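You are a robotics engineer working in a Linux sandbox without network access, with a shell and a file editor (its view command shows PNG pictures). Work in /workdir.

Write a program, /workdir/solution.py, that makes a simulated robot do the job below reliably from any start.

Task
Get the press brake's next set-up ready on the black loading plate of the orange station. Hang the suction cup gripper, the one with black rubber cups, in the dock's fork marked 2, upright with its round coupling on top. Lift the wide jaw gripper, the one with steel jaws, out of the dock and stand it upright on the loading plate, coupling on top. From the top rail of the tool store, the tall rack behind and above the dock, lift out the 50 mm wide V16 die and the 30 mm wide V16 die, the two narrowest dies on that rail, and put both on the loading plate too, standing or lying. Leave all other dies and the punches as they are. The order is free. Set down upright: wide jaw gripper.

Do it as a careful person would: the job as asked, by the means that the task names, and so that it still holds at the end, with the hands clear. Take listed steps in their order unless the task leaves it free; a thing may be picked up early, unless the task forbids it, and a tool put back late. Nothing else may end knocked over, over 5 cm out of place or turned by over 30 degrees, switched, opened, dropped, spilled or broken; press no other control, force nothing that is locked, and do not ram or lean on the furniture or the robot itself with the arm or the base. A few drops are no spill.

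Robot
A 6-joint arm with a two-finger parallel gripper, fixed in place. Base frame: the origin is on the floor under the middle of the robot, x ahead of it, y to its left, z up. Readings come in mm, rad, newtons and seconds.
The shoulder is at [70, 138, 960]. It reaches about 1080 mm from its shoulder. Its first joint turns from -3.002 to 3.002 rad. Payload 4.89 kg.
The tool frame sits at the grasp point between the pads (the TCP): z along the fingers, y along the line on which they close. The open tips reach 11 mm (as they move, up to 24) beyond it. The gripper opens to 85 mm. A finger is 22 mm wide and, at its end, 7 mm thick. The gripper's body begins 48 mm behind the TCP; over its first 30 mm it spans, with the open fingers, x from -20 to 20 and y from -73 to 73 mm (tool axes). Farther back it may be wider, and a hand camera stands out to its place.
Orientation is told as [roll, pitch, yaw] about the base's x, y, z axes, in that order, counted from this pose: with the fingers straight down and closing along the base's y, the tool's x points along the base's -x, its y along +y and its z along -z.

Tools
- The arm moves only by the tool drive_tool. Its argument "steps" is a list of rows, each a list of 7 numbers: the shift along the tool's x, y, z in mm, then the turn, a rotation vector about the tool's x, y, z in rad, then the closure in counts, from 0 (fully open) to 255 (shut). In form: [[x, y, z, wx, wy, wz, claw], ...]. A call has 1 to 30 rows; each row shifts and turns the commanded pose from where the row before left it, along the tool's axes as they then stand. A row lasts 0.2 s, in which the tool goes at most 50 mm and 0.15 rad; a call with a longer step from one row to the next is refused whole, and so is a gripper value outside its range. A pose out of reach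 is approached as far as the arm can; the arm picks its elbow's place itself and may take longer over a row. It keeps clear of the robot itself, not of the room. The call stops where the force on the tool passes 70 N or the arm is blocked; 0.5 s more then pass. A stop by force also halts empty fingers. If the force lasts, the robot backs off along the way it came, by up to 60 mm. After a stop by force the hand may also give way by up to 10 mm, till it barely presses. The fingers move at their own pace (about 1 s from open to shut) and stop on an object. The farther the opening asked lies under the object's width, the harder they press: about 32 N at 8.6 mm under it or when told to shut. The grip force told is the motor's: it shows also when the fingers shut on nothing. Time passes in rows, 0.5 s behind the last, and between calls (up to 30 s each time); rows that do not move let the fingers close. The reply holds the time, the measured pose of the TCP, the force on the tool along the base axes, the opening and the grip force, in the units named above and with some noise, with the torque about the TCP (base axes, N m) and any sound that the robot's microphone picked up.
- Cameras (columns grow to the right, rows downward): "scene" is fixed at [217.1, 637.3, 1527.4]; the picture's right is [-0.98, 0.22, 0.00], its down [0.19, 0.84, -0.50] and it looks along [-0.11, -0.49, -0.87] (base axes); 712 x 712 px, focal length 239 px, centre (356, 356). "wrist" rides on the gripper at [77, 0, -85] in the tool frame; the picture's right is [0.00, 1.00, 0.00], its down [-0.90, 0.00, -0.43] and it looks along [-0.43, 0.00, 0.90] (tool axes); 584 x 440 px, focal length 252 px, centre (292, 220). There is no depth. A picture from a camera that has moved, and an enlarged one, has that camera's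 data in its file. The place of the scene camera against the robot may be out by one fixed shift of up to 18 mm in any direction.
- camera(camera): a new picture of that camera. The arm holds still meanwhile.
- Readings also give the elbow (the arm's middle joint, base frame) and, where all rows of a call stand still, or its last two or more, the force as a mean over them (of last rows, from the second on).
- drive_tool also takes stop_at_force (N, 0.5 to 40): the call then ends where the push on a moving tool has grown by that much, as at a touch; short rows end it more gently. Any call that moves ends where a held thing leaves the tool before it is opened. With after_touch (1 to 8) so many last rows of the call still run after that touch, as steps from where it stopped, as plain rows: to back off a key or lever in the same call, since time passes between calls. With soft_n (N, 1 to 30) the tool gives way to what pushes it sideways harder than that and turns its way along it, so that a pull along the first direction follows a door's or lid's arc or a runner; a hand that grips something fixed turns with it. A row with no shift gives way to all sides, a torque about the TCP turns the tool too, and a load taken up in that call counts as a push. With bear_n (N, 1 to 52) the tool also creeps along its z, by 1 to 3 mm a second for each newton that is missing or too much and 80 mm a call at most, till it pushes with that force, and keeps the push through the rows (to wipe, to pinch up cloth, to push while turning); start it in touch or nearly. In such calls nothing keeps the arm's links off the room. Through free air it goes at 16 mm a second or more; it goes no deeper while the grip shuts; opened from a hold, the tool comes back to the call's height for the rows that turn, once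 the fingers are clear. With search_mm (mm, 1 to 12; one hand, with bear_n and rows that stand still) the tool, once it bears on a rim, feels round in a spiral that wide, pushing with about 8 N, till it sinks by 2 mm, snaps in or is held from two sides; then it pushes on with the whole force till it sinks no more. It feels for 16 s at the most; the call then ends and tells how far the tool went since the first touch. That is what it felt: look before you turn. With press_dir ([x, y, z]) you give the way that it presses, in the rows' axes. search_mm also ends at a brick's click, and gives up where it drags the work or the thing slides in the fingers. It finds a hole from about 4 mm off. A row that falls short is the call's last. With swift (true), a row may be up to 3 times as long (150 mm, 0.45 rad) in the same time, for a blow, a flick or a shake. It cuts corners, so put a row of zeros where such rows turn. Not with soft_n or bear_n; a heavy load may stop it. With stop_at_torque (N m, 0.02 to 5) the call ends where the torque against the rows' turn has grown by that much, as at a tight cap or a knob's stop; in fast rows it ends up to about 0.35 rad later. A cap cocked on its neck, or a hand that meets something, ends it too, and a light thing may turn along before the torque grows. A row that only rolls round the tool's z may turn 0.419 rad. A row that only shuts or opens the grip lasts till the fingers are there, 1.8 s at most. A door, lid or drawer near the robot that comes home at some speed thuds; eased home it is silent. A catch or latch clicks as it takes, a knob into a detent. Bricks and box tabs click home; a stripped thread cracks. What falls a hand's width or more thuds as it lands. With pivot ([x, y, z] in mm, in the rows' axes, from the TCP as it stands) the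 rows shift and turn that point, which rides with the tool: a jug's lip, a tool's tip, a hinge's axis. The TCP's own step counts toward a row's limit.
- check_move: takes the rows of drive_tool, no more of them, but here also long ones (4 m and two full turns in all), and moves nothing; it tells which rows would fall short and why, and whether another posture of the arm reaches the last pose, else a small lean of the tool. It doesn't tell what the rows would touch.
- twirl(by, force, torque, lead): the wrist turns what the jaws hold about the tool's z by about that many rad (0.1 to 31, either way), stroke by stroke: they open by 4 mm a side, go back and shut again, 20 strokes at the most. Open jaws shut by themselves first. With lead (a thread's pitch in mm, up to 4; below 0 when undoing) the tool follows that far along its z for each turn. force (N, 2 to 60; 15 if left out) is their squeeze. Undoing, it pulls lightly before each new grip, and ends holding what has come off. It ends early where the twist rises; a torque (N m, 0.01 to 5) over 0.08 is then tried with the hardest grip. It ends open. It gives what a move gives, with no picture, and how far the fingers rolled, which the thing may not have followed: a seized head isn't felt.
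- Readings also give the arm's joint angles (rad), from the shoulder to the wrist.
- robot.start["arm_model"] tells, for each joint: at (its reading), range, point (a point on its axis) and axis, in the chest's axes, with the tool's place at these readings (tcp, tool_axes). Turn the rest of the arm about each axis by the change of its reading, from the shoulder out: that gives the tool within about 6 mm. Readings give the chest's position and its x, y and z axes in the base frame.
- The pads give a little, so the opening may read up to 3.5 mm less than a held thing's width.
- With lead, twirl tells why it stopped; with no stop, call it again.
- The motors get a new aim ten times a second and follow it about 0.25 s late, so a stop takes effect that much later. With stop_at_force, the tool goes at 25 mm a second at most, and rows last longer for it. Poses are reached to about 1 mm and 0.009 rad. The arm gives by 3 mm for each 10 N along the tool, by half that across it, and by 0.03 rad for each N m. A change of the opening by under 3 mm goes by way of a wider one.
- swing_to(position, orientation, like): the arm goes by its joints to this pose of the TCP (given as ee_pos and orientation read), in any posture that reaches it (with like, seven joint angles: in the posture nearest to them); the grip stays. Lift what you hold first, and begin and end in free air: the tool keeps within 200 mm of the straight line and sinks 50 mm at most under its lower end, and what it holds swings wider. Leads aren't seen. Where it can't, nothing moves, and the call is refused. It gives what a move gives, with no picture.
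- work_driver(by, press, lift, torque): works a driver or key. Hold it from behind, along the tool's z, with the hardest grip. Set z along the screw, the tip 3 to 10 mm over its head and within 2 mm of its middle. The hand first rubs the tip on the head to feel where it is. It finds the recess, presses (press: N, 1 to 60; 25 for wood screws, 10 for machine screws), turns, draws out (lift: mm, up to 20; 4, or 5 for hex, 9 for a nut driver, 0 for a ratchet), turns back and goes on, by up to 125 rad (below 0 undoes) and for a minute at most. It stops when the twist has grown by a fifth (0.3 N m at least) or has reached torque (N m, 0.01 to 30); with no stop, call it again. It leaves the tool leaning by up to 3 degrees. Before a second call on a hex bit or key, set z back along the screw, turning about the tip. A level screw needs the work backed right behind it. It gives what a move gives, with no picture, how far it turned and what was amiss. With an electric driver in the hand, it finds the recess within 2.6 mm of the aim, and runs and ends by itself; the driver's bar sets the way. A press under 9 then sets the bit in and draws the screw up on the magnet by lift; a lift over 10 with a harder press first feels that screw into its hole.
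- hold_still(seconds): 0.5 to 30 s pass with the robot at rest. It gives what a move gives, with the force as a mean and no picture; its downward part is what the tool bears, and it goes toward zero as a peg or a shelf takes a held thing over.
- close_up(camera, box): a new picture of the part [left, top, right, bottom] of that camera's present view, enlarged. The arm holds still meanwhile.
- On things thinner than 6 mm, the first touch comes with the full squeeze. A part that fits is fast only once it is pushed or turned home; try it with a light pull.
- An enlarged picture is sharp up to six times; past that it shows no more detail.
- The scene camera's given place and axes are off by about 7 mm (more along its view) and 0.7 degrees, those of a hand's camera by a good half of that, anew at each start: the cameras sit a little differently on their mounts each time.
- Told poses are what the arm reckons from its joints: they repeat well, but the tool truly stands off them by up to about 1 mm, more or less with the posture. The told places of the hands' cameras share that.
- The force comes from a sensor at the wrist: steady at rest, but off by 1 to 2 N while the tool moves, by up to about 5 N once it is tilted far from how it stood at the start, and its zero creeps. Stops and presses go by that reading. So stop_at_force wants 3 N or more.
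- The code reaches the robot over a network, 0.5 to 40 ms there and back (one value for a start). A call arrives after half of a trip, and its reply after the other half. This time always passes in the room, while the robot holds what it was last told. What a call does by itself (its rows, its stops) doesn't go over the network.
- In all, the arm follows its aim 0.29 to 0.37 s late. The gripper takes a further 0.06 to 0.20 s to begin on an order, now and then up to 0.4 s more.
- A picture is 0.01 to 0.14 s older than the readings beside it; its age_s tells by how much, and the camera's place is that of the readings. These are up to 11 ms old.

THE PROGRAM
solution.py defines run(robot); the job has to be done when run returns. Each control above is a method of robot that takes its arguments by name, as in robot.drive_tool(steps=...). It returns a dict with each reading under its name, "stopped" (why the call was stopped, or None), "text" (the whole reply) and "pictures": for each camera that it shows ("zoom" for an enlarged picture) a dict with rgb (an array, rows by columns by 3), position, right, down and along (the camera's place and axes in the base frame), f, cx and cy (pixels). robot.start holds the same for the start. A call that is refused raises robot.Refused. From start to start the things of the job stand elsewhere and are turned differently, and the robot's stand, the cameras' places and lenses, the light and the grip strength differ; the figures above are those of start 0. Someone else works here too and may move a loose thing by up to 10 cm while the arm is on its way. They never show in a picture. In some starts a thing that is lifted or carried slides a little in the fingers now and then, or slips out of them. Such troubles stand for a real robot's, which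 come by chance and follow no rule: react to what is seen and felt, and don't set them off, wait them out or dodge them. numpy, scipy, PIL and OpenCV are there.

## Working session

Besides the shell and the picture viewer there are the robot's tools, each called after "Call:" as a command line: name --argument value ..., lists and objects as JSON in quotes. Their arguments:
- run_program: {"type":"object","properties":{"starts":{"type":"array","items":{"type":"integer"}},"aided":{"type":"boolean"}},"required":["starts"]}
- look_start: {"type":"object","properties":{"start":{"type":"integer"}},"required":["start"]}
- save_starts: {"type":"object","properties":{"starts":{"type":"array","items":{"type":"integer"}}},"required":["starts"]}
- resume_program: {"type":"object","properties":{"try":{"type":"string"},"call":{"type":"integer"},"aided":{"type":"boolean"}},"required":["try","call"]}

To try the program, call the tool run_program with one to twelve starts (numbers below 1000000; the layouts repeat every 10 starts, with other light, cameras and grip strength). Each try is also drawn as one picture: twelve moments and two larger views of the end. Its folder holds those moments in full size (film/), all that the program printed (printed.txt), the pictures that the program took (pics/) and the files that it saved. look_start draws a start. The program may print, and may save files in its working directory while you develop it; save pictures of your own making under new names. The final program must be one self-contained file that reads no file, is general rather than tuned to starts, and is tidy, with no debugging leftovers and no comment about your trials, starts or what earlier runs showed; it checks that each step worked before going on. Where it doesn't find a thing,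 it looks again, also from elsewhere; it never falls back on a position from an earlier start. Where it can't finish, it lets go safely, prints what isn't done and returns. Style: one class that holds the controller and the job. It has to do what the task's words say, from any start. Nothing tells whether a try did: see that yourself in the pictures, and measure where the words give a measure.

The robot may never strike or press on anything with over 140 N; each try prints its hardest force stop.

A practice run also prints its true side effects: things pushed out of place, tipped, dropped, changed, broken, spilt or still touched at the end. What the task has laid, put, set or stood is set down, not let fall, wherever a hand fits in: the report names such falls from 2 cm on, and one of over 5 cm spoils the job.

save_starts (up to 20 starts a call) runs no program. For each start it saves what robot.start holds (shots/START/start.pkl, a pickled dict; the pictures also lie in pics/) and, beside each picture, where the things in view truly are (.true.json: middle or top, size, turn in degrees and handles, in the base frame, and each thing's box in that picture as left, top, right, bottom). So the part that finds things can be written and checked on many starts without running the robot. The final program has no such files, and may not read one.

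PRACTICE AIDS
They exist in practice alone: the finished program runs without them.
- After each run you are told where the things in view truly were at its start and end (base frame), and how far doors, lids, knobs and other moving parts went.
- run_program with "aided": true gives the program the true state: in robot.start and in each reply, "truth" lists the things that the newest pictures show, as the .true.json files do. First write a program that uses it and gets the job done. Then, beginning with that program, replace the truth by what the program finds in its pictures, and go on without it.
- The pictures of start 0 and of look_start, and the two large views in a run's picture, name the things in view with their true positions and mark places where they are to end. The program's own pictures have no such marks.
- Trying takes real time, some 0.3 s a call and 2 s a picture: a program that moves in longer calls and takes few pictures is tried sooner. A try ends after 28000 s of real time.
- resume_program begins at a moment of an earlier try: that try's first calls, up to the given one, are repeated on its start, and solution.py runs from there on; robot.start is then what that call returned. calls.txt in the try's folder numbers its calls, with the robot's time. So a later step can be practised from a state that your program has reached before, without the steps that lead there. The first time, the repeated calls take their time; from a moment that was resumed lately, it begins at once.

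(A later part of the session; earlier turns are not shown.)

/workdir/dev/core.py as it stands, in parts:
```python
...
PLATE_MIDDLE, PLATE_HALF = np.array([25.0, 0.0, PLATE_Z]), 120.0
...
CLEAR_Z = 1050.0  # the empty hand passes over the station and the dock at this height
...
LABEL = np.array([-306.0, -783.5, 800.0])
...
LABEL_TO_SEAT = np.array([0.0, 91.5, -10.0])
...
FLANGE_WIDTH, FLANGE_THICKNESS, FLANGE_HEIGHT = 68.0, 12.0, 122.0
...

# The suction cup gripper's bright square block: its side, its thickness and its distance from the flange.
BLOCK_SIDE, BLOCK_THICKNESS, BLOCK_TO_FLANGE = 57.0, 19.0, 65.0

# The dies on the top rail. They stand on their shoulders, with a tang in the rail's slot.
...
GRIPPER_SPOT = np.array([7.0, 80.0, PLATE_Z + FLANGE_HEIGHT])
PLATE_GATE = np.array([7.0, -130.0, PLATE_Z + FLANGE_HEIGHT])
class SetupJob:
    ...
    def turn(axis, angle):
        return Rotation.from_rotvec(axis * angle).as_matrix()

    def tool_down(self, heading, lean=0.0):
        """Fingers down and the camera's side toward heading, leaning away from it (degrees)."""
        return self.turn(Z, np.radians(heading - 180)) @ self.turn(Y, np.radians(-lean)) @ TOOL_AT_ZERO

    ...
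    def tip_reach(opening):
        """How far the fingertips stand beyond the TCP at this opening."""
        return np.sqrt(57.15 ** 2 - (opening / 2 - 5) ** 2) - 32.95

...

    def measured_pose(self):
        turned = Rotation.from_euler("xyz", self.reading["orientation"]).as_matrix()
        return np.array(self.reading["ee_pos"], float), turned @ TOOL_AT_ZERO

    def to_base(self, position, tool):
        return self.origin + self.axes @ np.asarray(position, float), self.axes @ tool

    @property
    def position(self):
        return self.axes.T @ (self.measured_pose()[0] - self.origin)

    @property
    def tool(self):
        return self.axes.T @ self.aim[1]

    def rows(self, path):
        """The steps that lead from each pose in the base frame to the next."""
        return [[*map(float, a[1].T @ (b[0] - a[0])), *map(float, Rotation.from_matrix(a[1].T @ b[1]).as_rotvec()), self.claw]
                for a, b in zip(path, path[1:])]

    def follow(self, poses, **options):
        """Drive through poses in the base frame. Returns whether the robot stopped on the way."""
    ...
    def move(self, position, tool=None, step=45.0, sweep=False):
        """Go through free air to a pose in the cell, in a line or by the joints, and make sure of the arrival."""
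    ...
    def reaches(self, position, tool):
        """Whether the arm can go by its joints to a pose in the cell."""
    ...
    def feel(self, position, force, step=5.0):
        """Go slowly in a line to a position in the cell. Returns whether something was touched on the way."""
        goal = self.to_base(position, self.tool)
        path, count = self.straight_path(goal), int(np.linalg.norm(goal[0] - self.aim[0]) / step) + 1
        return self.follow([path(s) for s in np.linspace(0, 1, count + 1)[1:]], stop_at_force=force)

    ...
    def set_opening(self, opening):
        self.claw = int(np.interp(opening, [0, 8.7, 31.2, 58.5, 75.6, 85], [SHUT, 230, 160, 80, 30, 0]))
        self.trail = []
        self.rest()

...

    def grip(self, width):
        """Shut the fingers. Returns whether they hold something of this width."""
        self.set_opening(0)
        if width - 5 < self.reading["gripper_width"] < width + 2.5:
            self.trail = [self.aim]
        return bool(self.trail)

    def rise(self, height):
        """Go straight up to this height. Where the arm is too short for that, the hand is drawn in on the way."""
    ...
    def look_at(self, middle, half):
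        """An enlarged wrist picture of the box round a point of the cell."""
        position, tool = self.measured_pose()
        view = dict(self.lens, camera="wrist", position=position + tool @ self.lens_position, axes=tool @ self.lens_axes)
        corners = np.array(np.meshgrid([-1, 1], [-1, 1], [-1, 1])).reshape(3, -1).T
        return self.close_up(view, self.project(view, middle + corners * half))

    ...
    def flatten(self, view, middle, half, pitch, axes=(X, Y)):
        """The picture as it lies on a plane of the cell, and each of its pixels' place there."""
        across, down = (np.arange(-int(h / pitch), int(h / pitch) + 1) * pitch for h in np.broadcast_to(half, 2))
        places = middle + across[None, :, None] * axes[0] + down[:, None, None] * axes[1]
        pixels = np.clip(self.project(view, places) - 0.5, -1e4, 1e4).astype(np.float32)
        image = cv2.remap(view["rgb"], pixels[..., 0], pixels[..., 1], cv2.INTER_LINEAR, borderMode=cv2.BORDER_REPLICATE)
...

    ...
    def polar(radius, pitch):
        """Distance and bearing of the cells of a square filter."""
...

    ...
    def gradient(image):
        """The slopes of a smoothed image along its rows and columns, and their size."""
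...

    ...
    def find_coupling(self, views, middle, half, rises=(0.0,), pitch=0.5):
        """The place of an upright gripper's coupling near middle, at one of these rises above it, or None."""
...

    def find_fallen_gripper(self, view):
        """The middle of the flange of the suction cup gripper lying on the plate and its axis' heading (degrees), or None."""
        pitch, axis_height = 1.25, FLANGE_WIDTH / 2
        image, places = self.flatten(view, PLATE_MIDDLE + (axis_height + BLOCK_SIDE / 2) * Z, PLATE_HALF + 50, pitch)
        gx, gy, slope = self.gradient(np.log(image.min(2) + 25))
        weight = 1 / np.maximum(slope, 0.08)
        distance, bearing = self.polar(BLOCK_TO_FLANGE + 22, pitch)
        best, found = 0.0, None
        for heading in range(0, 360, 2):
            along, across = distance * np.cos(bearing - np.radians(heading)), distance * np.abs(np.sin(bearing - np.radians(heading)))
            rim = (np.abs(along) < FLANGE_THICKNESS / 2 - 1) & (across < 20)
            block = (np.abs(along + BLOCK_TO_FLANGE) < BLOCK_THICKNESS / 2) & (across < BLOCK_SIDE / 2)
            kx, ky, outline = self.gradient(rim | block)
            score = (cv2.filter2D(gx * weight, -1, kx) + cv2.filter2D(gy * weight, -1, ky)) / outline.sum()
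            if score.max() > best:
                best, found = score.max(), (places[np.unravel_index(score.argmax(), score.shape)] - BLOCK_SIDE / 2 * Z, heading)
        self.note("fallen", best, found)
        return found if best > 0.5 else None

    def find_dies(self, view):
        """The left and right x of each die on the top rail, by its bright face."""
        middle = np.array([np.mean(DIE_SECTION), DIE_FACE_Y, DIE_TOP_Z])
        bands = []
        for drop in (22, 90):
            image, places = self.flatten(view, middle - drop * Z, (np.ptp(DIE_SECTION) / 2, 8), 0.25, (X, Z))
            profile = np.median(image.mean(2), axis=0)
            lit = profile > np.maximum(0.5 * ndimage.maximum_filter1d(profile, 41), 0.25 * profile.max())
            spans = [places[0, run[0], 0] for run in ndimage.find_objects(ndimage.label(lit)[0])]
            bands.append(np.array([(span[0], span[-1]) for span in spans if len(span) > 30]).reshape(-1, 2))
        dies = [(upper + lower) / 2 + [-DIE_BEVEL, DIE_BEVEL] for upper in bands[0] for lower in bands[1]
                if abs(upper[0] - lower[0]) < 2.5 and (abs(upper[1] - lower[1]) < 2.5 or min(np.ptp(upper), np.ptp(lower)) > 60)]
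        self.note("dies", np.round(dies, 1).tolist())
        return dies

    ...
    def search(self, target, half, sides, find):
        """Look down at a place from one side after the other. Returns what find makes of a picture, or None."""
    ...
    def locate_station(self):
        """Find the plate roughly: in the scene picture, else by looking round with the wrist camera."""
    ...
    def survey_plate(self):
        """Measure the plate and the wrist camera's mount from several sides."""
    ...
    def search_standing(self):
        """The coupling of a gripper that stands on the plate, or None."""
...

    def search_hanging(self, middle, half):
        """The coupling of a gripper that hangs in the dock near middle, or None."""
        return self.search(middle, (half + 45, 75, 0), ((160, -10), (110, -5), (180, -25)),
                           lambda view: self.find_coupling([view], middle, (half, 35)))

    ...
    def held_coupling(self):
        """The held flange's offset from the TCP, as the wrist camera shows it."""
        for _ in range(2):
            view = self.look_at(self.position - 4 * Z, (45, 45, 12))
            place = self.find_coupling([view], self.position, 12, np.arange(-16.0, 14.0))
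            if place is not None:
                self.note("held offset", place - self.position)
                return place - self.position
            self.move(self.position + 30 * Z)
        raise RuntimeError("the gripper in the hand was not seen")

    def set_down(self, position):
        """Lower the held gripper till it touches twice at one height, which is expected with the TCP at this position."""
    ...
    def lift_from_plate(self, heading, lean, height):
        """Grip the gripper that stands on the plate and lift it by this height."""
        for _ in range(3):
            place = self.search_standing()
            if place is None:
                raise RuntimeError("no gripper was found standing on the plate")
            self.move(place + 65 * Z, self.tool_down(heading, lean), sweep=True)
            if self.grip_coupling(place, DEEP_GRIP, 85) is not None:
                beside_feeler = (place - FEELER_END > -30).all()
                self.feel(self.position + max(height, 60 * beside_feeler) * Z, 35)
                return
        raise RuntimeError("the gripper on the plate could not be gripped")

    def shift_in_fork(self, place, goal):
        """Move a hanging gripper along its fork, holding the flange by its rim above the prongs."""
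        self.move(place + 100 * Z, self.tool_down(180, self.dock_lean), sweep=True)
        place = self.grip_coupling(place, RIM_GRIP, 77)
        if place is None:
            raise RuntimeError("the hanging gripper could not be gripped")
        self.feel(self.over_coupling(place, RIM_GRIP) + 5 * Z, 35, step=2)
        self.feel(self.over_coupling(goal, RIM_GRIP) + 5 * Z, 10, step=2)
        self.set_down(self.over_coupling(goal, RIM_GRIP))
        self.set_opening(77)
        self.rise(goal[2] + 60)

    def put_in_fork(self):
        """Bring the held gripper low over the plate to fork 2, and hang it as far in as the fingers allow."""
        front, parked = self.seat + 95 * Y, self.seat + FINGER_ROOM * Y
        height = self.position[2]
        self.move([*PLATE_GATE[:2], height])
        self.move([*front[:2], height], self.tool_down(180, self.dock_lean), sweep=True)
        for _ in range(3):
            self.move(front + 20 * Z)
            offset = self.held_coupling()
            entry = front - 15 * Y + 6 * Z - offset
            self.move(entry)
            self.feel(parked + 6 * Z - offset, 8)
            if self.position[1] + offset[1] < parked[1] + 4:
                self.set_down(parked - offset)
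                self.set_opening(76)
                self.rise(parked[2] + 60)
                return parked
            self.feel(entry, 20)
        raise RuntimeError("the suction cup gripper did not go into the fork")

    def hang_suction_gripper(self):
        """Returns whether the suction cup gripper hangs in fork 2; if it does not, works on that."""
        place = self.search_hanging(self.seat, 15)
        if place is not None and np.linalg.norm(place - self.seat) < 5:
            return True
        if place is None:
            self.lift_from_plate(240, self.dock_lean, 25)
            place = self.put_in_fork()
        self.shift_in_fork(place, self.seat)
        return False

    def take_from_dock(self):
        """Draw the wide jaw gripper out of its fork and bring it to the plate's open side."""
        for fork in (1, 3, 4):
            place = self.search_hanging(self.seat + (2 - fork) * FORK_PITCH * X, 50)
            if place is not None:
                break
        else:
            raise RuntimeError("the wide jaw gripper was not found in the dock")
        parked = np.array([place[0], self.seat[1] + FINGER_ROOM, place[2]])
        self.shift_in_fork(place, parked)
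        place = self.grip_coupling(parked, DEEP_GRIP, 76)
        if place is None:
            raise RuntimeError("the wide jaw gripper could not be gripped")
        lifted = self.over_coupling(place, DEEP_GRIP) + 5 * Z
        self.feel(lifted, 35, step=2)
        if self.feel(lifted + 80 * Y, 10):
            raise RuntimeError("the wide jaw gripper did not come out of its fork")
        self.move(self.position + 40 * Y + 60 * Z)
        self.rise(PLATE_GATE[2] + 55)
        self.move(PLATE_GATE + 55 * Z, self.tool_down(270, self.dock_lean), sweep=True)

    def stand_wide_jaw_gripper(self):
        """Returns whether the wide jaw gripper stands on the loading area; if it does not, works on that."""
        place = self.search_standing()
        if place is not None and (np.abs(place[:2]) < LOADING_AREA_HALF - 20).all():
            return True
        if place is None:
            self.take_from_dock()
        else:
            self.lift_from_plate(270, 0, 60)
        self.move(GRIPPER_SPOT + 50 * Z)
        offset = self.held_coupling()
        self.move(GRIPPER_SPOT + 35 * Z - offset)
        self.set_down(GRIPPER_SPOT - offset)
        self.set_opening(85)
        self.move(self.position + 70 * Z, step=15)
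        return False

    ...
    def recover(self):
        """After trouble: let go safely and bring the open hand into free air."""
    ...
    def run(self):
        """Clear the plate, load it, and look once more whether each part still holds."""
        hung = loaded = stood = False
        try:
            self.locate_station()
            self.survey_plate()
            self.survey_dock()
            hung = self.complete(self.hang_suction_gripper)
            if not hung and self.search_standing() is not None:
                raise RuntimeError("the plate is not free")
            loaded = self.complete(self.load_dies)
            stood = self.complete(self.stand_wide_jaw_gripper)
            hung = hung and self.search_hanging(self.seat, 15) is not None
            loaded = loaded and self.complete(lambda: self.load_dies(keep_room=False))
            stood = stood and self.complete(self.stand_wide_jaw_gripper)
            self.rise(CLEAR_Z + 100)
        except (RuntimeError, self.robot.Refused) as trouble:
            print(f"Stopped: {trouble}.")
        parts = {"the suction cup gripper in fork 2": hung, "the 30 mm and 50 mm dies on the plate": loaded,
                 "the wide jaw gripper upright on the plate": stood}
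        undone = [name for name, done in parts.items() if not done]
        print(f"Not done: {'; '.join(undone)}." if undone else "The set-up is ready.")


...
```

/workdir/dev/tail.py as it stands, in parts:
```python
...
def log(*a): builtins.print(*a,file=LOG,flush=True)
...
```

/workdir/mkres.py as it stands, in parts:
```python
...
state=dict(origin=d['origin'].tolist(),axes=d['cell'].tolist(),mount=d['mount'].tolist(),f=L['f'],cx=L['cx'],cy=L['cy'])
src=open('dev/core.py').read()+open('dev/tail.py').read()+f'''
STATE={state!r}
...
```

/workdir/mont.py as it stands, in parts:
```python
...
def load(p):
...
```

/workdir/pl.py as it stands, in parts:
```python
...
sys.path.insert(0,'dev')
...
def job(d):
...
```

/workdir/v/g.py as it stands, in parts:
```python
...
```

View /workdir/v/a.png

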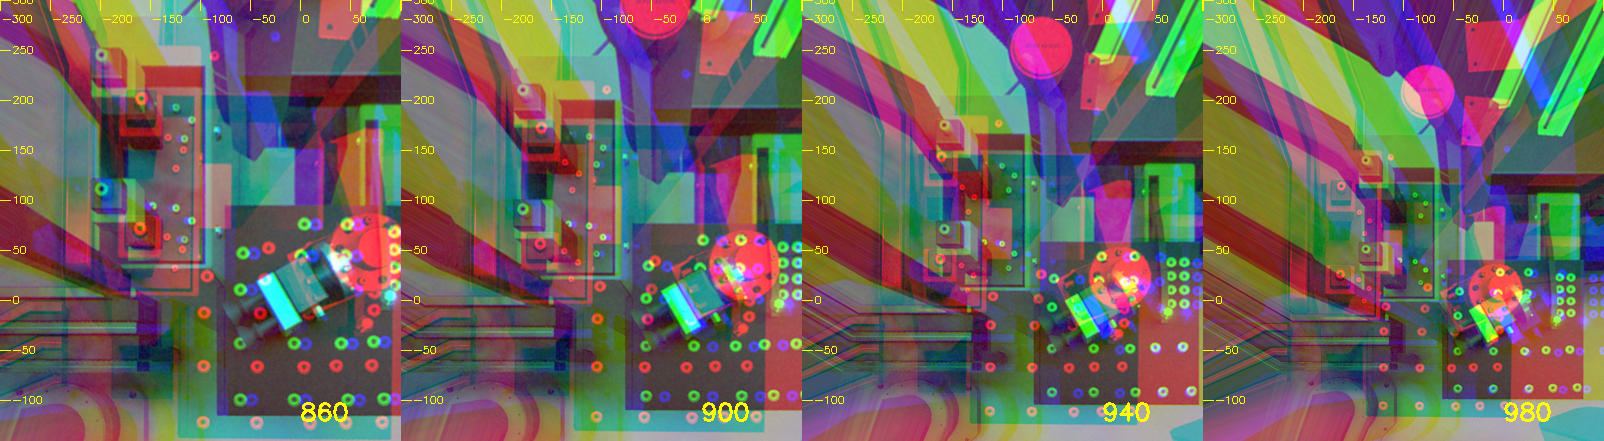

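```bash
cd /workdir; python - <<'E'
s=open('dev/core.py').read()
def rep(a,b,n=1):
    global s
    assert s.count(a)==n,(a,s.count(a))
    s=s.replace(a,b)
rep("return found if best > 0.5 else None","return found if best > 0.6 else None")
rep('''    def search_hanging(self, middle, half):
''','''    def search_fallen(self):
        """The flange and the heading of the suction cup gripper if it lies on the plate, or None."""
        return self.search(PLATE_MIDDLE + 60 * Z, (170, 170, 0), ((270, -5), (200, -5), (320, -5)), self.find_fallen_gripper)

    def search_hanging(self, middle, half):
''')
rep('''        for _ in range(2):
            view = self.look_at(self.position - 4 * Z, (45, 45, 12))
            place = self.find_coupling([view], self.position, 12, np.arange(-16.0, 14.0))
''','''        rises = np.arange(-32.0, -14.0) if self.holding_boss else np.arange(-18.0, 14.0)
        for _ in range(2):
            view = self.look_at(self.position + rises.mean() * Z, (45, 45, 12))
            place = self.find_coupling([view], self.position, 15, rises)
''')
rep('''    def grip(self, width):
''','''    @property
    def holding_boss(self):
        """Whether a held gripper's flange has slid from the fingers, so that they have shut on its boss."""
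        return self.reading["gripper_width"] < FLANGE_WIDTH - 15

    def grip(self, width):
''')
rep('''        """Grip the gripper that stands on the plate and lift it by this height."""
        for _ in range(3):
            place = self.search_standing()
            if place is None:
                raise RuntimeError("no gripper was found standing on the plate")
''','''        """Grip the gripper that stands on the plate and lift it by this height. Returns whether one stood there."""
        for _ in range(3):
            place = self.search_standing()
            if place is None:
                return False
''')
rep('''                self.feel(self.position + max(height, 60 * beside_feeler) * Z, 35)
                return
        raise RuntimeError("the gripper on the plate could not be gripped")
''','''                self.feel(self.position + max(height, 60 * beside_feeler) * Z, 35)
                if self.holding_boss:
                    raise RuntimeError("the gripper slid in the fingers")
                return True
        raise RuntimeError("the gripper on the plate could not be gripped")

    def stand_up_fallen_gripper(self):
        """Lift the fallen suction cup gripper by its flange, so that it swings upright between the fingers, and set it down."""
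        found = self.search_fallen()
        if found is None:
            raise RuntimeError("the suction cup gripper was not found")
        flange, heading = found
        axis = self.turn(Z, np.radians(heading)) @ X
        tools = sorted((self.tool_down(heading), self.tool_down(heading + 180)), key=lambda tool: -tool[0, 0])
        tool = tools[0] if self.reaches(flange, tools[0]) else tools[1]
        self.set_opening(85)
        self.move(flange + 130 * Z, tool, sweep=True)
        grasp = flange + (self.tip_reach(FLANGE_WIDTH) - 14) * Z
        if self.feel(grasp, 6) or not self.grip(FLANGE_WIDTH):
            self.set_opening(85)
            raise RuntimeError("the fallen gripper could not be gripped")
        spot = np.clip(flange - 70 * axis, [-30, -60, 0], [30, 60, np.inf])
        lift = FLANGE_HEIGHT - (FLANGE_WIDTH + FLANGE_THICKNESS) / 2
        arc = [grasp + (spot - flange) * (1 - np.cos(angle)) + (lift + 12) * np.sin(angle) * Z
               for angle in np.linspace(0, np.pi / 2, 30)]
        self.follow([self.to_base(position, tool) for position in arc], stop_at_force=25)
        self.set_down(arc[-1] - 12 * Z)
        self.set_opening(85)
        self.move(self.position + 70 * Z, step=15)
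''')
rep('''            self.lift_from_plate(240, self.dock_lean, 25)
            place = self.put_in_fork()
''','''            if not self.lift_from_plate(240, self.dock_lean, 25):
                self.stand_up_fallen_gripper()
                return False
            place = self.put_in_fork()
''')
rep('''        self.move([*PLATE_GATE[:2], height])
        self.move([*front[:2], height], self.tool_down(180, self.dock_lean), sweep=True)
''','''        self.move([*PLATE_GATE[:2], height])
        if self.holding_boss:
            raise RuntimeError("the gripper slid in the fingers")
        self.move([*front[:2], height], self.tool_down(180, self.dock_lean), sweep=True)
''')
rep('''        self.feel(lifted, 35, step=2)
        if self.feel(lifted + 80 * Y, 10):
''','''        self.feel(lifted, 35, step=2)
        if self.holding_boss:
            raise RuntimeError("the gripper slid in the fingers")
        if self.feel(lifted + 80 * Y, 10):
''')
rep('''        else:
            self.lift_from_plate(270, 0, 60)
        self.move(GRIPPER_SPOT + 50 * Z)
''','''        elif not self.lift_from_plate(270, 0, 60):
            raise RuntimeError("the wide jaw gripper no longer stands on the plate")
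        height = 80 if self.holding_boss else 50
        self.rise(GRIPPER_SPOT[2] + height)
        self.move(GRIPPER_SPOT + height * Z)
''')
rep('''            if not hung and self.search_standing() is not None:
''','''            if not hung and (self.search_standing() is not None or self.search_fallen() is not None):
''')
open('dev/core.py','w').write(s)
E
cat > dev/x2.py <<'E'
def truth(j):
    r=j.robot.camera(camera='wrist')
    for t in r.get('truth',[]):
        if 'suction' in t['name']:
            c=(j.axes.T@(np.array(t['centre'])-j.origin)).round()
            print('  truth', c, 'tilt', t.get('tilt'), 'yaw', t.get('yaw')); return c
class Exp(Dev):
    def note(self,*w):
        super().note(*w)
        if w[0] in('fallen','set down'): print('  ',*[np.round(x,2) if isinstance(x,(np.floating,np.ndarray)) else x for x in w])
def run(robot):
    j=Exp(robot)
    rng=np.random.default_rng(int(abs(robot.start['pictures']['scene']['position'][0])*100))
    try:
        j.locate_station(); j.survey_plate(); j.seat=LABEL+LABEL_TO_SEAT
        for k in range(3):
            place=j.search_standing()
            if place is None: print('not standing'); truth(j)
            else:
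                for _ in range(500):
                    a=rng.uniform(0,2*np.pi); u=np.array([np.cos(a),np.sin(a),0]); e=place+u*125
                    if -75<e[0]<(140 if e[1]<-50 else 65) and abs(e[1])<110: break
                j.set_opening(0)
                j.move(place-55*u+120*Z,j.tool_down(240),sweep=True)
                j.feel(place-55*u+12*Z,6)
                j.feel(place+25*u+12*Z,25)
                j.rise(CLEAR_Z); j.set_opening(85)
                print('pushed',place.round(),round(np.degrees(a))); truth(j)
            try: j.stand_up_fallen_gripper()
            except RuntimeError as e: print('TROUBLE',e); j.recover()
            truth(j)
    except Exception:
        print(traceback.format_exc()[-600:])
E
cat dev/core.py dev/tail.py dev/x2.py > solution.py
```

```text
(no output)
```

Call:
run_program --starts '[0,1,2,3]' --aided true

```text
start 0: the program ran to its end; ended at 156 s after 89 calls; force stops 0; side effects: gripper tipped; picture: runs/050_start0/film.png
truly, at the start (base frame, mm): suction cup gripper middle [244.0, 607.0, 867.0], turned -162.0 degrees; second gripper fork top [443.0, -98.0, 668.0], turned -135.0 degrees; wide jaw gripper middle [549.0, 9.0, 735.0], turned -135.0 degrees; black loading plate top [170.0, 608.0, 800.0], turned -135.0 degrees
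truly, at the end (base frame, mm): suction cup gripper middle [42.0, 794.0, 154.0], turned -141.0 degrees; black loading plate top [170.0, 608.0, 800.0], turned -135.0 degrees; vee-sixteen die middle [654.0, -379.0, 1415.0], turned -135.0 degrees; vee-sixteen die middle [611.0, -421.0, 1415.0], turned -135.0 degrees; thickness feeler arm middle [160.0, 748.0, 808.0], turned to -0.0 degrees (shut 0.0, open 40.0)
truly, parts that move: thickness feeler arm turns from 0 (shut) to 40 (open) degrees: -0 at the start, -0 to -0 on the way, -0 at the end
pushed [ 53. -54. 922.] 145
  truth [-27. -23. 834.] tilt 90 yaw 16.0
   fallen 0.83 (array([-71.25,  -1.25, 834.  ]), 158)
   set down [ 1.08 -0.03  7.1 ]
  truth [ -4. -45. 867.] tilt 0 yaw -150.0
93.2 move/rise [ -13.  -30. 1049.] None thud, thud
pushed [ -5. -46. 922.] 118
  truth [ 42. 221. 154.] tilt 90 yaw -141.0
   fallen 0.6 (array([-105. ,  137.5,  834. ]), 186)
TROUBLE the fallen gripper could not be gripped
  truth [ 42. 221. 154.] tilt 90 yaw -141.0
not standing
  truth [ 42. 221. 154.] tilt 90 yaw -141.0
   fallen 0.6 (array([-103.75,  131.25,  834.  ]), 190)
   fallen 0.44 (array([195., 130., 834.]), 266)
   fallen 0.49 (array([ 60., 160., 834.]), 2)
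TROUBLE the suction cup gripper was not found
  truth [ 42. 221. 154.] tilt 90 yaw -141.0

start 1: the program ran to its end; ended at 114 s after 82 calls; force stops 0; side effects: gripper tipped; gripper on the floor; picture: runs/050_start1/film.png
truly, at the start (base frame, mm): suction cup gripper middle [621.0, 264.0, 867.0], turned 177.0 degrees; second gripper fork top [244.0, -382.0, 668.0], turned 180.0 degrees; wide jaw gripper middle [395.0, -382.0, 735.0], turned 180.0 degrees; black loading plate top [550.0, 310.0, 800.0], turned 180.0 degrees; thickness feeler arm middle [642.0, 416.0, 808.0], turned to -0.0 degrees (shut 0.0, open 40.0)
truly, at the end (base frame, mm): suction cup gripper middle [353.0, -13.0, 34.0], turned -151.0 degrees; second gripper fork top [244.0, -382.0, 668.0], turned 180.0 degrees; wide jaw gripper middle [395.0, -382.0, 735.0], turned 180.0 degrees; black loading plate top [550.0, 310.0, 800.0], turned 180.0 degrees; thickness feeler arm middle [642.0, 416.0, 808.0], turned to -0.0 degrees (shut 0.0, open 40.0)
truly, parts that move: thickness feeler arm turns from 0 (shut) to 40 (open) degrees: -0 at the start, -0 to -0 on the way, -0 at the end
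35.9 feel/run/<module> [ 48. -44. 934.] None thud, thud
37.9 move/rise [  48.  -44. 1050.] None thud
pushed [ 71. -49. 922.] 170
  truth [-198. -323.   34.] tilt 90 yaw -151.0
   fallen 0.57 (array([-105.  ,  141.25,  834.  ]), 188)
   fallen 0.43 (array([195.  , 128.75, 834.  ]), 266)
   fallen 0.53 (array([ 62.5 , 161.25, 834.  ]), 4)
TROUBLE the suction cup gripper was not found
  truth [-198. -323.   34.] tilt 90 yaw -151.0
not standing
  truth [-198. -323.   34.] tilt 90 yaw -151.0
   fallen 0.57 (array([-106.25,  150.  ,  834.  ]), 186)
   fallen 0.44 (array([ 71.25, 151.25, 834.  ]), 0)
   fallen 0.52 (array([ 61.25, 161.25, 834.  ]), 4)
TROUBLE the suction cup gripper was not found
  truth [-198. -323.   34.] tilt 90 yaw -151.0
not standing
  truth [-198. -323.   34.] tilt 90 yaw -151.0
   fallen 0.58 (array([-103.75,  130.  ,  834.  ]), 190)
   fallen 0.44 (array([ 71.25, 155.  , 834.  ]), 0)
   fallen 0.53 (array([-130.  ,  -61.25,  834.  ]), 270)
TROUBLE the suction cup gripper was not found
  truth [-198. -323.   34.] tilt 90 yaw -151.0

start 2: the program ran to its end; ended at 144 s after 89 calls; force stops 0; side effects: gripper tipped; picture: runs/050_start2/film.png
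truly, at the start (base frame, mm): suction cup gripper middle [725.0, 314.0, 867.0], turned -163.0 degrees; second gripper fork top [394.0, -432.0, 668.0], turned 180.0 degrees; wide jaw gripper middle [545.0, -432.0, 735.0], turned -180.0 degrees; black loading plate top [700.0, 260.0, 800.0], turned 180.0 degrees; vee-sixteen die middle [345.0, -780.0, 1415.0], turned 180.0 degrees; vee-sixteen die middle [284.0, -780.0, 1415.0], turned 180.0 degrees; tool lift middle [57.0, -687.0, 1129.0], slid to -0.0 (shut 0.0, open 420.0); vee-twenty die middle [346.0, -780.0, 1151.0], turned 180.0 degrees; vee-twenty die middle [207.0, -780.0, 1151.0], turned 180.0 degrees; vee-twenty die middle [423.0, -780.0, 1151.0], turned 180.0 degrees; vee-twenty die middle [426.0, -780.0, 892.0], turned 180.0 degrees; vee-twenty die middle [147.0, -780.0, 892.0], turned 180.0 degrees; vee-sixteen die middle [139.0, -780.0, 1151.0], turned 180.0 degrees; vee-twenty die middle [526.0, -780.0, 1151.0], turned 180.0 degrees
truly, at the end (base frame, mm): suction cup gripper middle [738.0, 561.0, 184.0], turned -166.0 degrees; second gripper fork top [394.0, -432.0, 668.0], turned 180.0 degrees; wide jaw gripper middle [545.0, -432.0, 735.0], turned -180.0 degrees; black loading plate top [700.0, 260.0, 800.0], turned 180.0 degrees; vee-sixteen die middle [345.0, -780.0, 1415.0], turned 180.0 degrees; vee-sixteen die middle [284.0, -780.0, 1415.0], turned 180.0 degrees; thickness feeler arm middle [792.0, 366.0, 808.0], turned to -0.0 degrees (shut 0.0, open 40.0)
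truly, parts that move: tool lift slides from 0 (shut) to 420 (open) mm: -0 at the start, -0 to -0 on the way, -0 at the end; thickness feeler arm turns from 0 (shut) to 40 (open) degrees: -0 at the start, -0 to -0 on the way, -0 at the end
pushed [ 26.  53. 922.] 295
  truth [ 52. -33. 830.] tilt 86 yaw -163.0
   fallen 0.8 (array([ 67.5, -75. , 834. ]), 286)
   set down [ 1.89 -1.13  6.53]
  truth [ 11.   0. 866.] tilt 0 yaw -166.0
92.5 feel/run/<module> [ -7.  20. 934.] None thud
94.7 move/rise [  -6.   20. 1050.] None thud
pushed [  9.   1. 922.] 132
  truth [ 39. 299. 183.] tilt 162 yaw -166.0
   fallen 0.57 (array([-100.  ,  123.75,  834.  ]), 196)
   fallen 0.56 (array([185.  , 128.75, 834.  ]), 270)
   fallen 0.47 (array([-106.25,  -30.  ,  834.  ]), 88)
TROUBLE the suction cup gripper was not found
  truth [ 39. 299. 183.] tilt 162 yaw -166.0
not standing
  truth [ 39. 299. 183.] tilt 162 yaw -166.0
   fallen 0.59 (array([-101.25,  126.25,  834.  ]), 194)
   fallen 0.53 (array([186.25, 128.75, 834.  ]), 270)
   fallen 0.47 (array([ 92.5 ,   8.75, 834.  ]), 174)
TROUBLE the suction cup gripper was not found
  truth [ 39. 299. 183.] tilt 162 yaw -166.0

start 3: the program ran to its end; ended at 154 s after 87 calls; force stops 0; side effects: gripper tipped; picture: runs/050_start3/film.png
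truly, at the start (base frame, mm): suction cup gripper middle [132.0, 542.0, 867.0], turned -132.0 degrees; second gripper fork top [372.0, -168.0, 668.0], turned -135.0 degrees; wide jaw gripper middle [479.0, -62.0, 735.0], turned -135.0 degrees
truly, at the end (base frame, mm): suction cup gripper middle [61.0, 577.0, 836.0], turned -173.0 degrees; second gripper fork top [372.0, -168.0, 668.0], turned -135.0 degrees; wide jaw gripper middle [479.0, -62.0, 735.0], turned -135.0 degrees; black loading plate top [99.0, 537.0, 800.0], turned -135.0 degrees; vee-sixteen die middle [583.0, -449.0, 1415.0], turned -135.0 degrees; vee-sixteen die middle [540.0, -492.0, 1415.0], turned -135.0 degrees; thickness feeler arm middle [89.0, 677.0, 808.0], turned to -0.0 degrees (shut 0.0, open 40.0)
truly, parts that move: thickness feeler arm turns from 0 (shut) to 40 (open) degrees: -0 at the start, -0 to -0 on the way, -0 at the end
pushed [ 27. -21. 922.] 128
  truth [ 26. -70. 868.] tilt 0 yaw -140.0
   fallen 0.6 (array([  5.  , -33.75, 834.  ]), 134)
   fallen 0.47 (array([ -5.  , -53.75, 834.  ]), 168)
   fallen 0.52 (array([-131.25,  -60.  ,  834.  ]), 270)
TROUBLE the suction cup gripper was not found
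  truth [ 26. -70. 868.] tilt 0 yaw -140.0
pushed [ 27. -70. 922.] 119
  truth [  1.  54. 837.] tilt 92 yaw -170.0
   fallen 0.62 (array([ 38.75,  86.25, 834.  ]), 52)
TROUBLE the fallen gripper could not be gripped
  truth [  1.  54. 837.] tilt 92 yaw -171.0
not standing
  truth [  1.  54. 837.] tilt 92 yaw -171.0
   fallen 0.63 (array([ 41.25,  83.75, 834.  ]), 50)
TROUBLE the fallen gripper could not be gripped
  truth [  1.  54. 837.] tilt 92 yaw -173.0
```

```bash
cd /workdir; cut -c1-220 runs/050_start3/log.txt | tail -32; cut -c1-220 runs/050_start0/log.txt | sed -n 20,40p; ls runs/050_start3/v*; python v/g.py 050_start3 3 10 11 12
```

```text
  81.4 rest/set_opening/run                       [  12.9  -49.5 1050.3] e [-0.6 -0.1  0.3] F [ 0.1  0.6 -0.5] T [-0.06  0.03 -0.01] w 85.2 0.1  
  83.8 move/view_from                             [  24.5  -36.5 1050.6] e [-0.9 -0.5  0.2] F [-1.1 -1.1  0.4] T [ 0.18 -0.16  0.02] w 85.2 0.1  
  pic 11 wrist 394
    fallen 0.62 (array([ 38.75,  86.25, 834.  ]), 52)
  86.2 rest/set_opening/stand_up_fallen_gripper   [  24.5  -36.5 1050.6] e [-0.9 -0.5  0.2] F [-1.1 -0.6 -0.1] T [ 0.11 -0.16  0.  ] w 85.2 0.1  
  94.2 move/stand_up_fallen_gripper               [ 38.2  85.7 964.2] e [-0.6 -0.6  0.2] F [-0.4 -0.2  0.3] T [ 0.04 -0.04  0.  ] w 85.2 0.0  
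  99.7 feel/stand_up_fallen_gripper/run           [ 38.2  85.8 855.2] e [0. 0. 0.] F [-0.2  0.4 -0.8] T [-0.04 -0.02 -0.01] w 85.2 0.1 stopped in row 25: the force on the tool changed by as much as was asked; the command
 101.0 rest/set_opening/stand_up_fallen_gripper   [ 38.2  86.1 855.4] e [0.  0.3 0.2] F [ 0.1  0.1 -0.1] T [0.01 0.01 0.  ] w 85.2 0.1  
 102.4 rest/recover/run                           [ 38.2  86.1 855.3] e [0.  0.3 0.1] F [ 0.3 -0.   0. ] T [0.01 0.04 0.  ] w 85.2 0.0  
 106.5 feel/recover/run                           [ 38.1  85.7 935. ] e [-0.1 -0.4 -0.3] F [-0.8 -0.1 -0.4] T [ 0.03 -0.1  -0.02] w 85.2 0.0  
 108.6 move/rise                                  [  38.3   85.7 1049.8] e [ 0.2  0.1 -0.2] F [0.  0.1 0. ] T [-0.02  0.01 -0.03] w 85.2 0.1  
 109.9 rest/set_opening/recover                   [  38.3   85.8 1049.7] e [ 0.3  0.1 -0.3] F [0.1 0.1 0. ] T [-0.01  0.02 -0.03] w 85.2 0.0  
 116.5 move/view_from                             [  15.9  -17.2 1115.1] e [ 0.1 -0.3  0.3] F [-1.   0.6 -0.1] T [-0.06 -0.15  0.01] w 85.2 0.0  
  pic 12 wrist 302
    coupling 0.37 [-18.2  -3.2 922. ]
 119.7 move/view_from                             [  34.4  -16.8 1114.5] e [-0.6 -0.4 -0.3] F [-0.8  0.4  0.4] T [-0.04 -0.11  0.01] w 85.2 0.1  
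  pic 13 wrist 301
    coupling 0.42 [  1.8  -4.  922. ]
 124.0 move/view_from                             [  -9.3  -12.8 1112.3] e [-0.7 -0.  -0.1] F [0.2 0.4 0.5] T [-0.03  0.03  0.01] w 85.2 0.2  
  pic 14 wrist 323
    coupling 0.4 [-32.6   4.8 922. ]
 127.7 move/view_from                             [  25.   -35.8 1050.1] e [-0.4  0.1 -0.3] F [-1.1  0.2  0.3] T [-0.01 -0.14 -0.01] w 85.2 0.0  
  pic 15 wrist 395
    fallen 0.63 (array([ 41.25,  83.75, 834.  ]), 50)
 130.2 rest/set_opening/stand_up_fallen_gripper   [  25.1  -35.7 1050.1] e [-0.4  0.2 -0.3] F [-0.8 -0.1  0.7] T [ 0.02 -0.11  0.01] w 85.2 0.0  
 138.2 move/stand_up_fallen_gripper               [ 40.8  83.8 964.1] e [-0.4  0.   0.1] F [ 0.4 -0.2  0.5] T [0.04 0.04 0.  ] w 85.2 0.0  
 143.6 feel/stand_up_fallen_gripper/run           [ 40.9  84.  859.9] e [0. 0. 0.] F [-0.4  0.8  0. ] T [-0.13 -0.06 -0.01] w 85.2 0.1 stopped in row 24: the force on the tool changed by as much as was asked; the command
 144.9 rest/set_opening/stand_up_fallen_gripper   [ 40.9  83.5 860.3] e [-0.  -0.4  0.4] F [-0.1 -0.5 -0.1] T [ 0.08  0.01 -0.02] w 85.2 0.1  
 146.2 rest/recover/run                           [ 40.9  83.5 860.3] e [-0.  -0.4  0.4] F [ 0.1 -0.   0.2] T [ 0.01  0.03 -0.01] w 85.2 0.0  
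 150.3 feel/recover/run                           [ 40.6  83.5 940.1] e [-0.3  0.  -0.2] F [-0.4  0.3 -0.3] T [-0.03 -0.04 -0.04] w 85.2 0.0  
 152.4 move/rise                                  [  40.5   83.5 1049.6] e [-0.1 -0.1 -0.4] F [-0.2  0.2  0.1] T [-0.01 -0.04  0.  ] w 85.2 0.1  
 153.8 rest/set_opening/recover                   [  40.5   83.5 1049.5] e [-0.1 -0.1 -0.5] F [-0.3  0.3  0.3] T [-0.03 -0.03 -0.01] w 85.2 0.1  
  41.6 rest/set_opening/run                       [  32.7  -39.3 1050.1] e [0.2 0.1 0.1] F [-0.1  0.3  0.3] T [-0.03 -0.01 -0.04] w 85.3 0.1  
  43.9 move/view_from                             [  24.9  -35.5 1050.3] e [ 0.6  0.  -0.1] F [-0.2 -0.2 -0.2] T [ 0.03 -0.06 -0.01] w 85.3 0.1  
  pic 7 wrist 392
    fallen 0.83 (array([-71.25,  -1.25, 834.  ]), 158)
  46.4 rest/set_opening/stand_up_fallen_gripper   [  25.   -35.6 1050.3] e [ 0.7 -0.  -0.1] F [0.  0.  0.1] T [ 0.01 -0.01 -0.01] w 85.3 0.1  
  49.7 move/stand_up_fallen_gripper               [-70.7  -1.  964.1] e [0.6 0.3 0.1] F [-0.1  0.4 -0.1] T [-0.05 -0.01 -0.01] w 85.3 0.1  
  55.6 feel/stand_up_fallen_gripper/run           [-71.1  -0.8 836.8] e [0.2 0.4 0.5] F [-0.1  0.4  0.3] T [-0.05 -0.02  0.  ] w 85.3 0.1  
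  57.5 rest/set_opening/grip                      [-71.4  -1.3 837.3] e [-0.1 -0.   1. ] F [-0.1 -0.2  4.1] T [-0.13  0.06 -0.04] w 68.1 31.4  
  64.2 stand_up_fallen_gripper/run/<module>       [ -5.8 -27.4 930.8] e [0.6 0.  0.5] F [-0.2  0.1 -8.2] T [ 0.02 -0.01 -0.01] w 67.6 30.6  
  65.5 feel/set_down/stand_up_fallen_gripper      [ -5.5 -27.5 925.4] e [0. 0. 0.] F [ 0.2 -0.1 -7.9] T [0.06 0.04 0.01] w 67.6 30.9 stopped in row 2: the force on the tool changed by as much as was asked; the commanded 
  66.9 feel/set_down/stand_up_fallen_gripper      [ -5.3 -27.5 925.4] e [0. 0. 0.] F [ 0.6 -0.2 -7.8] T [0.08 0.08 0.  ] w 67.6 31.1 stopped in row 4: the force on the tool changed by as much as was asked; the commanded 
    set down [ 1.08 -0.03  7.1 ]
  68.6 rest/set_opening/stand_up_fallen_gripper   [ -5.4 -27.8 925.4] e [-0.1 -0.3  0. ] F [ 0.2 -1.6  0. ] T [-0.05  0.05  0.  ] w 85.3 1.1  
  71.1 move/stand_up_fallen_gripper               [ -6.  -27.6 995.4] e [-0.6  0.1  0. ] F [0.4 0.2 0. ] T [-0.03  0.06 -0.03] w 84.8 0.1  
  73.1 move/rise                                  [  -6.5  -27.9 1050.2] e [-0.5 -0.2  0.2] F [-0.4 -0.3 -0.1] T [ 0.04 -0.06 -0.01] w 84.8 0.1  
  77.2 move/view_from                             [  15.2  -16.1 1114.9] e [ 0.1 -0.2  0.1] F [0.1 0.4 0.1] T [-0.06  0.04  0.  ] w 84.8 0.0  
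  pic 8 wrist 302
    coupling 0.82 [ -4.6 -45.6 922. ]
  79.8 rest/set_opening/run                       [  14.9  -15.7 1115. ] e [-0.1  0.3  0.2] F [-0.3  0.1 -0.4] T [-0.04 -0.04  0.01] w 0.0 17.5  
  81.9 move/run                                   [  20.1  -94.5 1042.6] e [-0.8 -0.1  0.6] F [ 0.8 -0.1 -0.2] T [ 0.02  0.15 -0.01] w 0.0 17.6  
  87.0 feel/run/<module>                          [ 20.1 -94.3 934.3] e [-0.8  0.   0.3] F [-0.4  0.1  0.2] T [-0.01 -0.06  0.01] w 0.0 17.2  
runs/050_start3/v001.pkl
runs/050_start3/v002.pkl
runs/050_start3/v003.pkl
runs/050_start3/v004.pkl
runs/050_start3/v005.pkl
runs/050_start3/v006.pkl
runs/050_start3/v007.pkl
runs/050_start3/v008.pkl
runs/050_start3/v009.pkl
runs/050_start3/v010.pkl
runs/050_start3/v011.pkl
runs/050_start3/v012.pkl
runs/050_start3/v013.pkl
runs/050_start3/v014.pkl
runs/050_start3/v015.pkl
```

View /workdir/v/a.png

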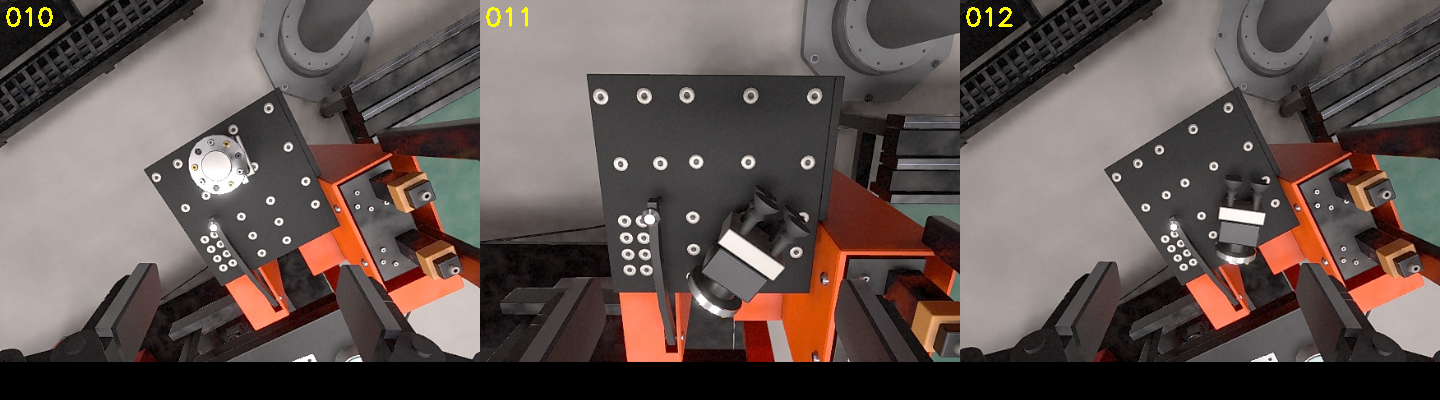

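```bash
cd /workdir; python - <<'E'
s=open('dev/core.py').read()
def rep(a,b,n=1):
    global s
    assert s.count(a)==n,(a,s.count(a))
    s=s.replace(a,b)
i=s.index('    def find_fallen_gripper'); k=s.index('    def find_dies')
s=s[:i]+'''    def find_fallen_gripper(self, view):
        """The flange's middle and the heading (degrees) of the suction cup gripper if it lies on the plate, or None."""
        pitch, margin = 1.25, 48
        level = PLATE_MIDDLE + (FLANGE_WIDTH + BLOCK_SIDE) / 2 * Z
        image, places = self.flatten(view, level, PLATE_HALF - 15 + margin * pitch, pitch)
        gx, gy, slope = self.gradient(np.log(image.min(2) + 25))
        weight = 1 / np.maximum(slope, 0.08)
        distance, bearing = self.polar(margin * pitch, pitch)
        best, found = 0.0, None
        for heading in range(0, 360, 2):
            axis = self.turn(Z, np.radians(heading)) @ X
            along, across = distance * np.cos(bearing - np.radians(heading)), distance * np.abs(np.sin(bearing - np.radians(heading)))
            rim = (np.abs(along - MIDDLE_TO_FLANGE) < FLANGE_THICKNESS / 2 - 1) & (across < 20)
            block = (np.abs(along + MIDDLE_TO_BLOCK) < BLOCK_THICKNESS / 2) & (across < BLOCK_SIDE / 2)
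            kx, ky, outline = self.gradient(rim | block)
            score = (cv2.filter2D(gx * weight, -1, kx) + cv2.filter2D(gy * weight, -1, ky))[margin:-margin, margin:-margin] / outline.sum()
            if score.max() > best:
                middle = places[margin:, margin:][np.unravel_index(score.argmax(), score.shape)] - BLOCK_SIDE / 2 * Z
                best, found = score.max(), (middle + MIDDLE_TO_FLANGE * axis, heading)
        self.note("fallen", best, found)
        return found if best > 0.55 else None

'''+s[k:]
rep('''# The suction cup gripper's bright square block: its side, its thickness and its distance from the flange.
BLOCK_SIDE, BLOCK_THICKNESS, BLOCK_TO_FLANGE = 57.0, 19.0, 65.0
''','''# The suction cup gripper's bright square block, and how far it and the flange lie from the gripper's middle.
BLOCK_SIDE, BLOCK_THICKNESS, MIDDLE_TO_BLOCK, MIDDLE_TO_FLANGE = 57.0, 19.0, 16.0, 49.0
''')
rep('''        grasp = flange + (self.tip_reach(FLANGE_WIDTH) - 14) * Z
        if self.feel(grasp, 6) or not self.grip(FLANGE_WIDTH):
            self.set_opening(85)
            raise RuntimeError("the fallen gripper could not be gripped")
        spot = np.clip(flange - 70 * axis, [-30, -60, 0], [30, 60, np.inf])
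        lift = FLANGE_HEIGHT - (FLANGE_WIDTH + FLANGE_THICKNESS) / 2
        arc = [grasp + (spot - flange) * (1 - np.cos(angle)) + (lift + 12) * np.sin(angle) * Z
               for angle in np.linspace(0, np.pi / 2, 30)]
        self.follow([self.to_base(position, tool) for position in arc], stop_at_force=25)
        self.set_down(arc[-1] - 12 * Z)
''','''        for aside in (0, 10, -10):
            grasp = flange + aside * tool[:, 1] + (self.tip_reach(FLANGE_WIDTH) - 14) * Z
            self.feel(grasp + 55 * Z, 6)
            if not self.feel(grasp, 6) and self.grip(FLANGE_WIDTH):
                break
            self.set_opening(85)
            self.rise(grasp[2] + 55)
        else:
            raise RuntimeError("the fallen gripper could not be gripped")
        shift = np.clip(flange - 70 * axis, [-30, -60, 0], [30, 60, np.inf]) - flange
        lift = FLANGE_HEIGHT - (FLANGE_WIDTH + FLANGE_THICKNESS) / 2 + 18
        arc = [grasp + shift * (1 - np.cos(angle)) + lift * np.sin(angle) * Z for angle in np.linspace(0, np.pi / 2, 30)]
        self.follow([self.to_base(position, tool) for position in arc], stop_at_force=25)
        self.set_down(arc[-1] - 16 * Z)
''')
open('dev/core.py','w').write(s)
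E
cat > t.py <<'E'
from pl import *
import time
for f in sorted(glob.glob('runs/050_start*/v*.pkl')):
    d=pickle.load(open(f,'rb'))
    if abs(d['tcp'][2]-1050)>8 or int(f[-7:-4])<7: continue
    j=job(d); j.note=lambda *a: print(f[5:],d['tcp'].round(),a[1:])
    j.find_fallen_gripper(d)
E
python t.py
```

```text
050_start0/v007.pkl [  25.  -35. 1050.] (np.float32(0.82565653), (array([-7.04320089e+01, -3.94276923e-01,  8.34000000e+02]), 158))
050_start0/v009.pkl [  24.  -36. 1051.] (np.float32(0.46541345), (array([-94.17923244,  94.81232715, 834.        ]), 192))
050_start0/v013.pkl [  24.  -36. 1051.] (np.float32(0.49053466), (array([-94.17923244,  94.81232715, 834.        ]), 192))
050_start0/v014.pkl [  -9.  -12. 1050.] (np.float32(0.42065632), (array([ 94.  ,  66.25, 834.  ]), 0))
050_start0/v015.pkl [  52.  -24. 1050.] (np.float32(0.43852052), (array([ 92.75,  48.75, 834.  ]), 0))
050_start1/v007.pkl [  25.  -37. 1051.] (np.float32(0.47161755), (array([-92.92923244,  94.81232715, 834.        ]), 192))
050_start1/v008.pkl [  -9.  -11. 1051.] (np.float32(0.41815922), (array([ 94.  ,  66.25, 834.  ]), 0))
050_start1/v009.pkl [  53.  -23. 1050.] (np.float32(0.449933), (array([-92.75,  62.5 , 834.  ]), 180))
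050_start1/v013.pkl [  24.  -36. 1051.] (np.float32(0.4477929), (array([-92.92923244,  94.81232715, 834.        ]), 192))
050_start1/v014.pkl [  -9.  -12. 1051.] (np.float32(0.4191473), (array([ 94.  ,  66.25, 834.  ]), 0))
050_start1/v015.pkl [  52.  -23. 1051.] (np.float32(0.43773466), (array([ 94.  ,  48.75, 834.  ]), 0))
050_start1/v019.pkl [  24.  -36. 1051.] (np.float32(0.48607054), (array([-94.17923244,  94.81232715, 834.        ]), 192))
050_start1/v020.pkl [ -10.  -12. 1051.] (np.float32(0.42379296), (array([ 94.  ,  66.25, 834.  ]), 0))
050_start1/v021.pkl [  53.  -23. 1051.] (np.float32(0.4404009), (array([ 92.75,  48.75, 834.  ]), 0))
050_start2/v007.pkl [  27.  -37. 1050.] (np.float32(0.7995715), (array([ 68.50623044, -74.6018231 , 834.        ]), 286))
050_start2/v009.pkl [  26.  -36. 1051.] (np.float32(0.46809113), (array([-92.0055799 ,  96.49123929, 834.        ]), 190))
050_start2/v010.pkl [  -8.  -12. 1051.] (np.float32(0.39302558), (array([ 95.25,  65.  , 834.  ]), 0))
050_start2/v011.pkl [  53.  -23. 1051.] (np.float32(0.4182755), (array([ 93.97015052,  62.03992466, 834.        ]), 358))
050_start2/v015.pkl [  26.  -36. 1051.] (np.float32(0.45081118), (array([-92.92923244,  94.81232715, 834.        ]), 192))
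050_start2/v016.pkl [  -8.  -13. 1051.] (np.float32(0.39457852), (array([ 94.,  65., 834.]), 0))
050_start2/v017.pkl [  53.  -23. 1051.] (np.float32(0.4172951), (array([ 94.  ,  48.75, 834.  ]), 0))
050_start3/v007.pkl [  25.  -36. 1050.] (np.float32(0.5999774), (array([  4.71173985, -33.50234978, 834.        ]), 134))
050_start3/v008.pkl [  -8.  -13. 1050.] (np.float32(0.47594023), (array([ -5.42923244, -53.56232715, 834.        ]), 168))
050_start3/v009.pkl [  52.  -23. 1051.] (np.float32(0.46733284), (array([  -5.60417288, -102.54449059,  834.        ]), 256))
050_start3/v011.pkl [  25.  -36. 1051.] (np.float32(0.62495464), (array([ 38.91741229,  86.11252693, 834.        ]), 52))
050_start3/v015.pkl [  25.  -36. 1050.] (np.float32(0.6321827), (array([ 41.49659287,  83.78617771, 834.        ]), 50))
```

```bash
cd /workdir; python - <<'E'
s=open('dev/x2.py').read()
i=s.index("            place=j.search_standing()"); k=s.index("            try: j.stand_up")
s=s[:i]+'''            for _ in range(5000):
                a=rng.uniform(0,2*np.pi); u=np.array([np.cos(a),np.sin(a),0]); m=np.array([rng.uniform(-50,90),rng.uniform(-80,70),0]); e=m+u*60; b=m-u*95
                ok=lambda p,r: -90+r<p[0]<(153-r if p[1]<-45 else 80-r) and -120+r<p[1]<110-r
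                if ok(e,5) and ok(b,25) and ok(m,25): break
            h=np.degrees(a); h=h if np.cos(a)>0 else h+180
            if not j.reaches(m+900*Z,j.tool_down(h)): h+=180
            if not j.lift_from_plate(h,0,60): print('not standing'); truth(j)
            else:
                j.move(b+960*Z); j.set_down(b+916*Z)
                p0=j.position; piv=b+28*u+800*Z; r=p0-6*Z-piv; w=np.cross(Z,u)
                j.follow([j.to_base(piv+j.turn(w,t)@r+6*Z,j.tool) for t in np.linspace(0,np.radians(82),30)],stop_at_force=25)
                j.set_opening(85); j.rise(CLEAR_Z)
                print('laid',m.round(),round(np.degrees(a))); truth(j)
'''+s[k:]
open('dev/x2.py','w').write(s)
E
cat dev/core.py dev/tail.py dev/x2.py > solution.py
```

```text
(no output)
```

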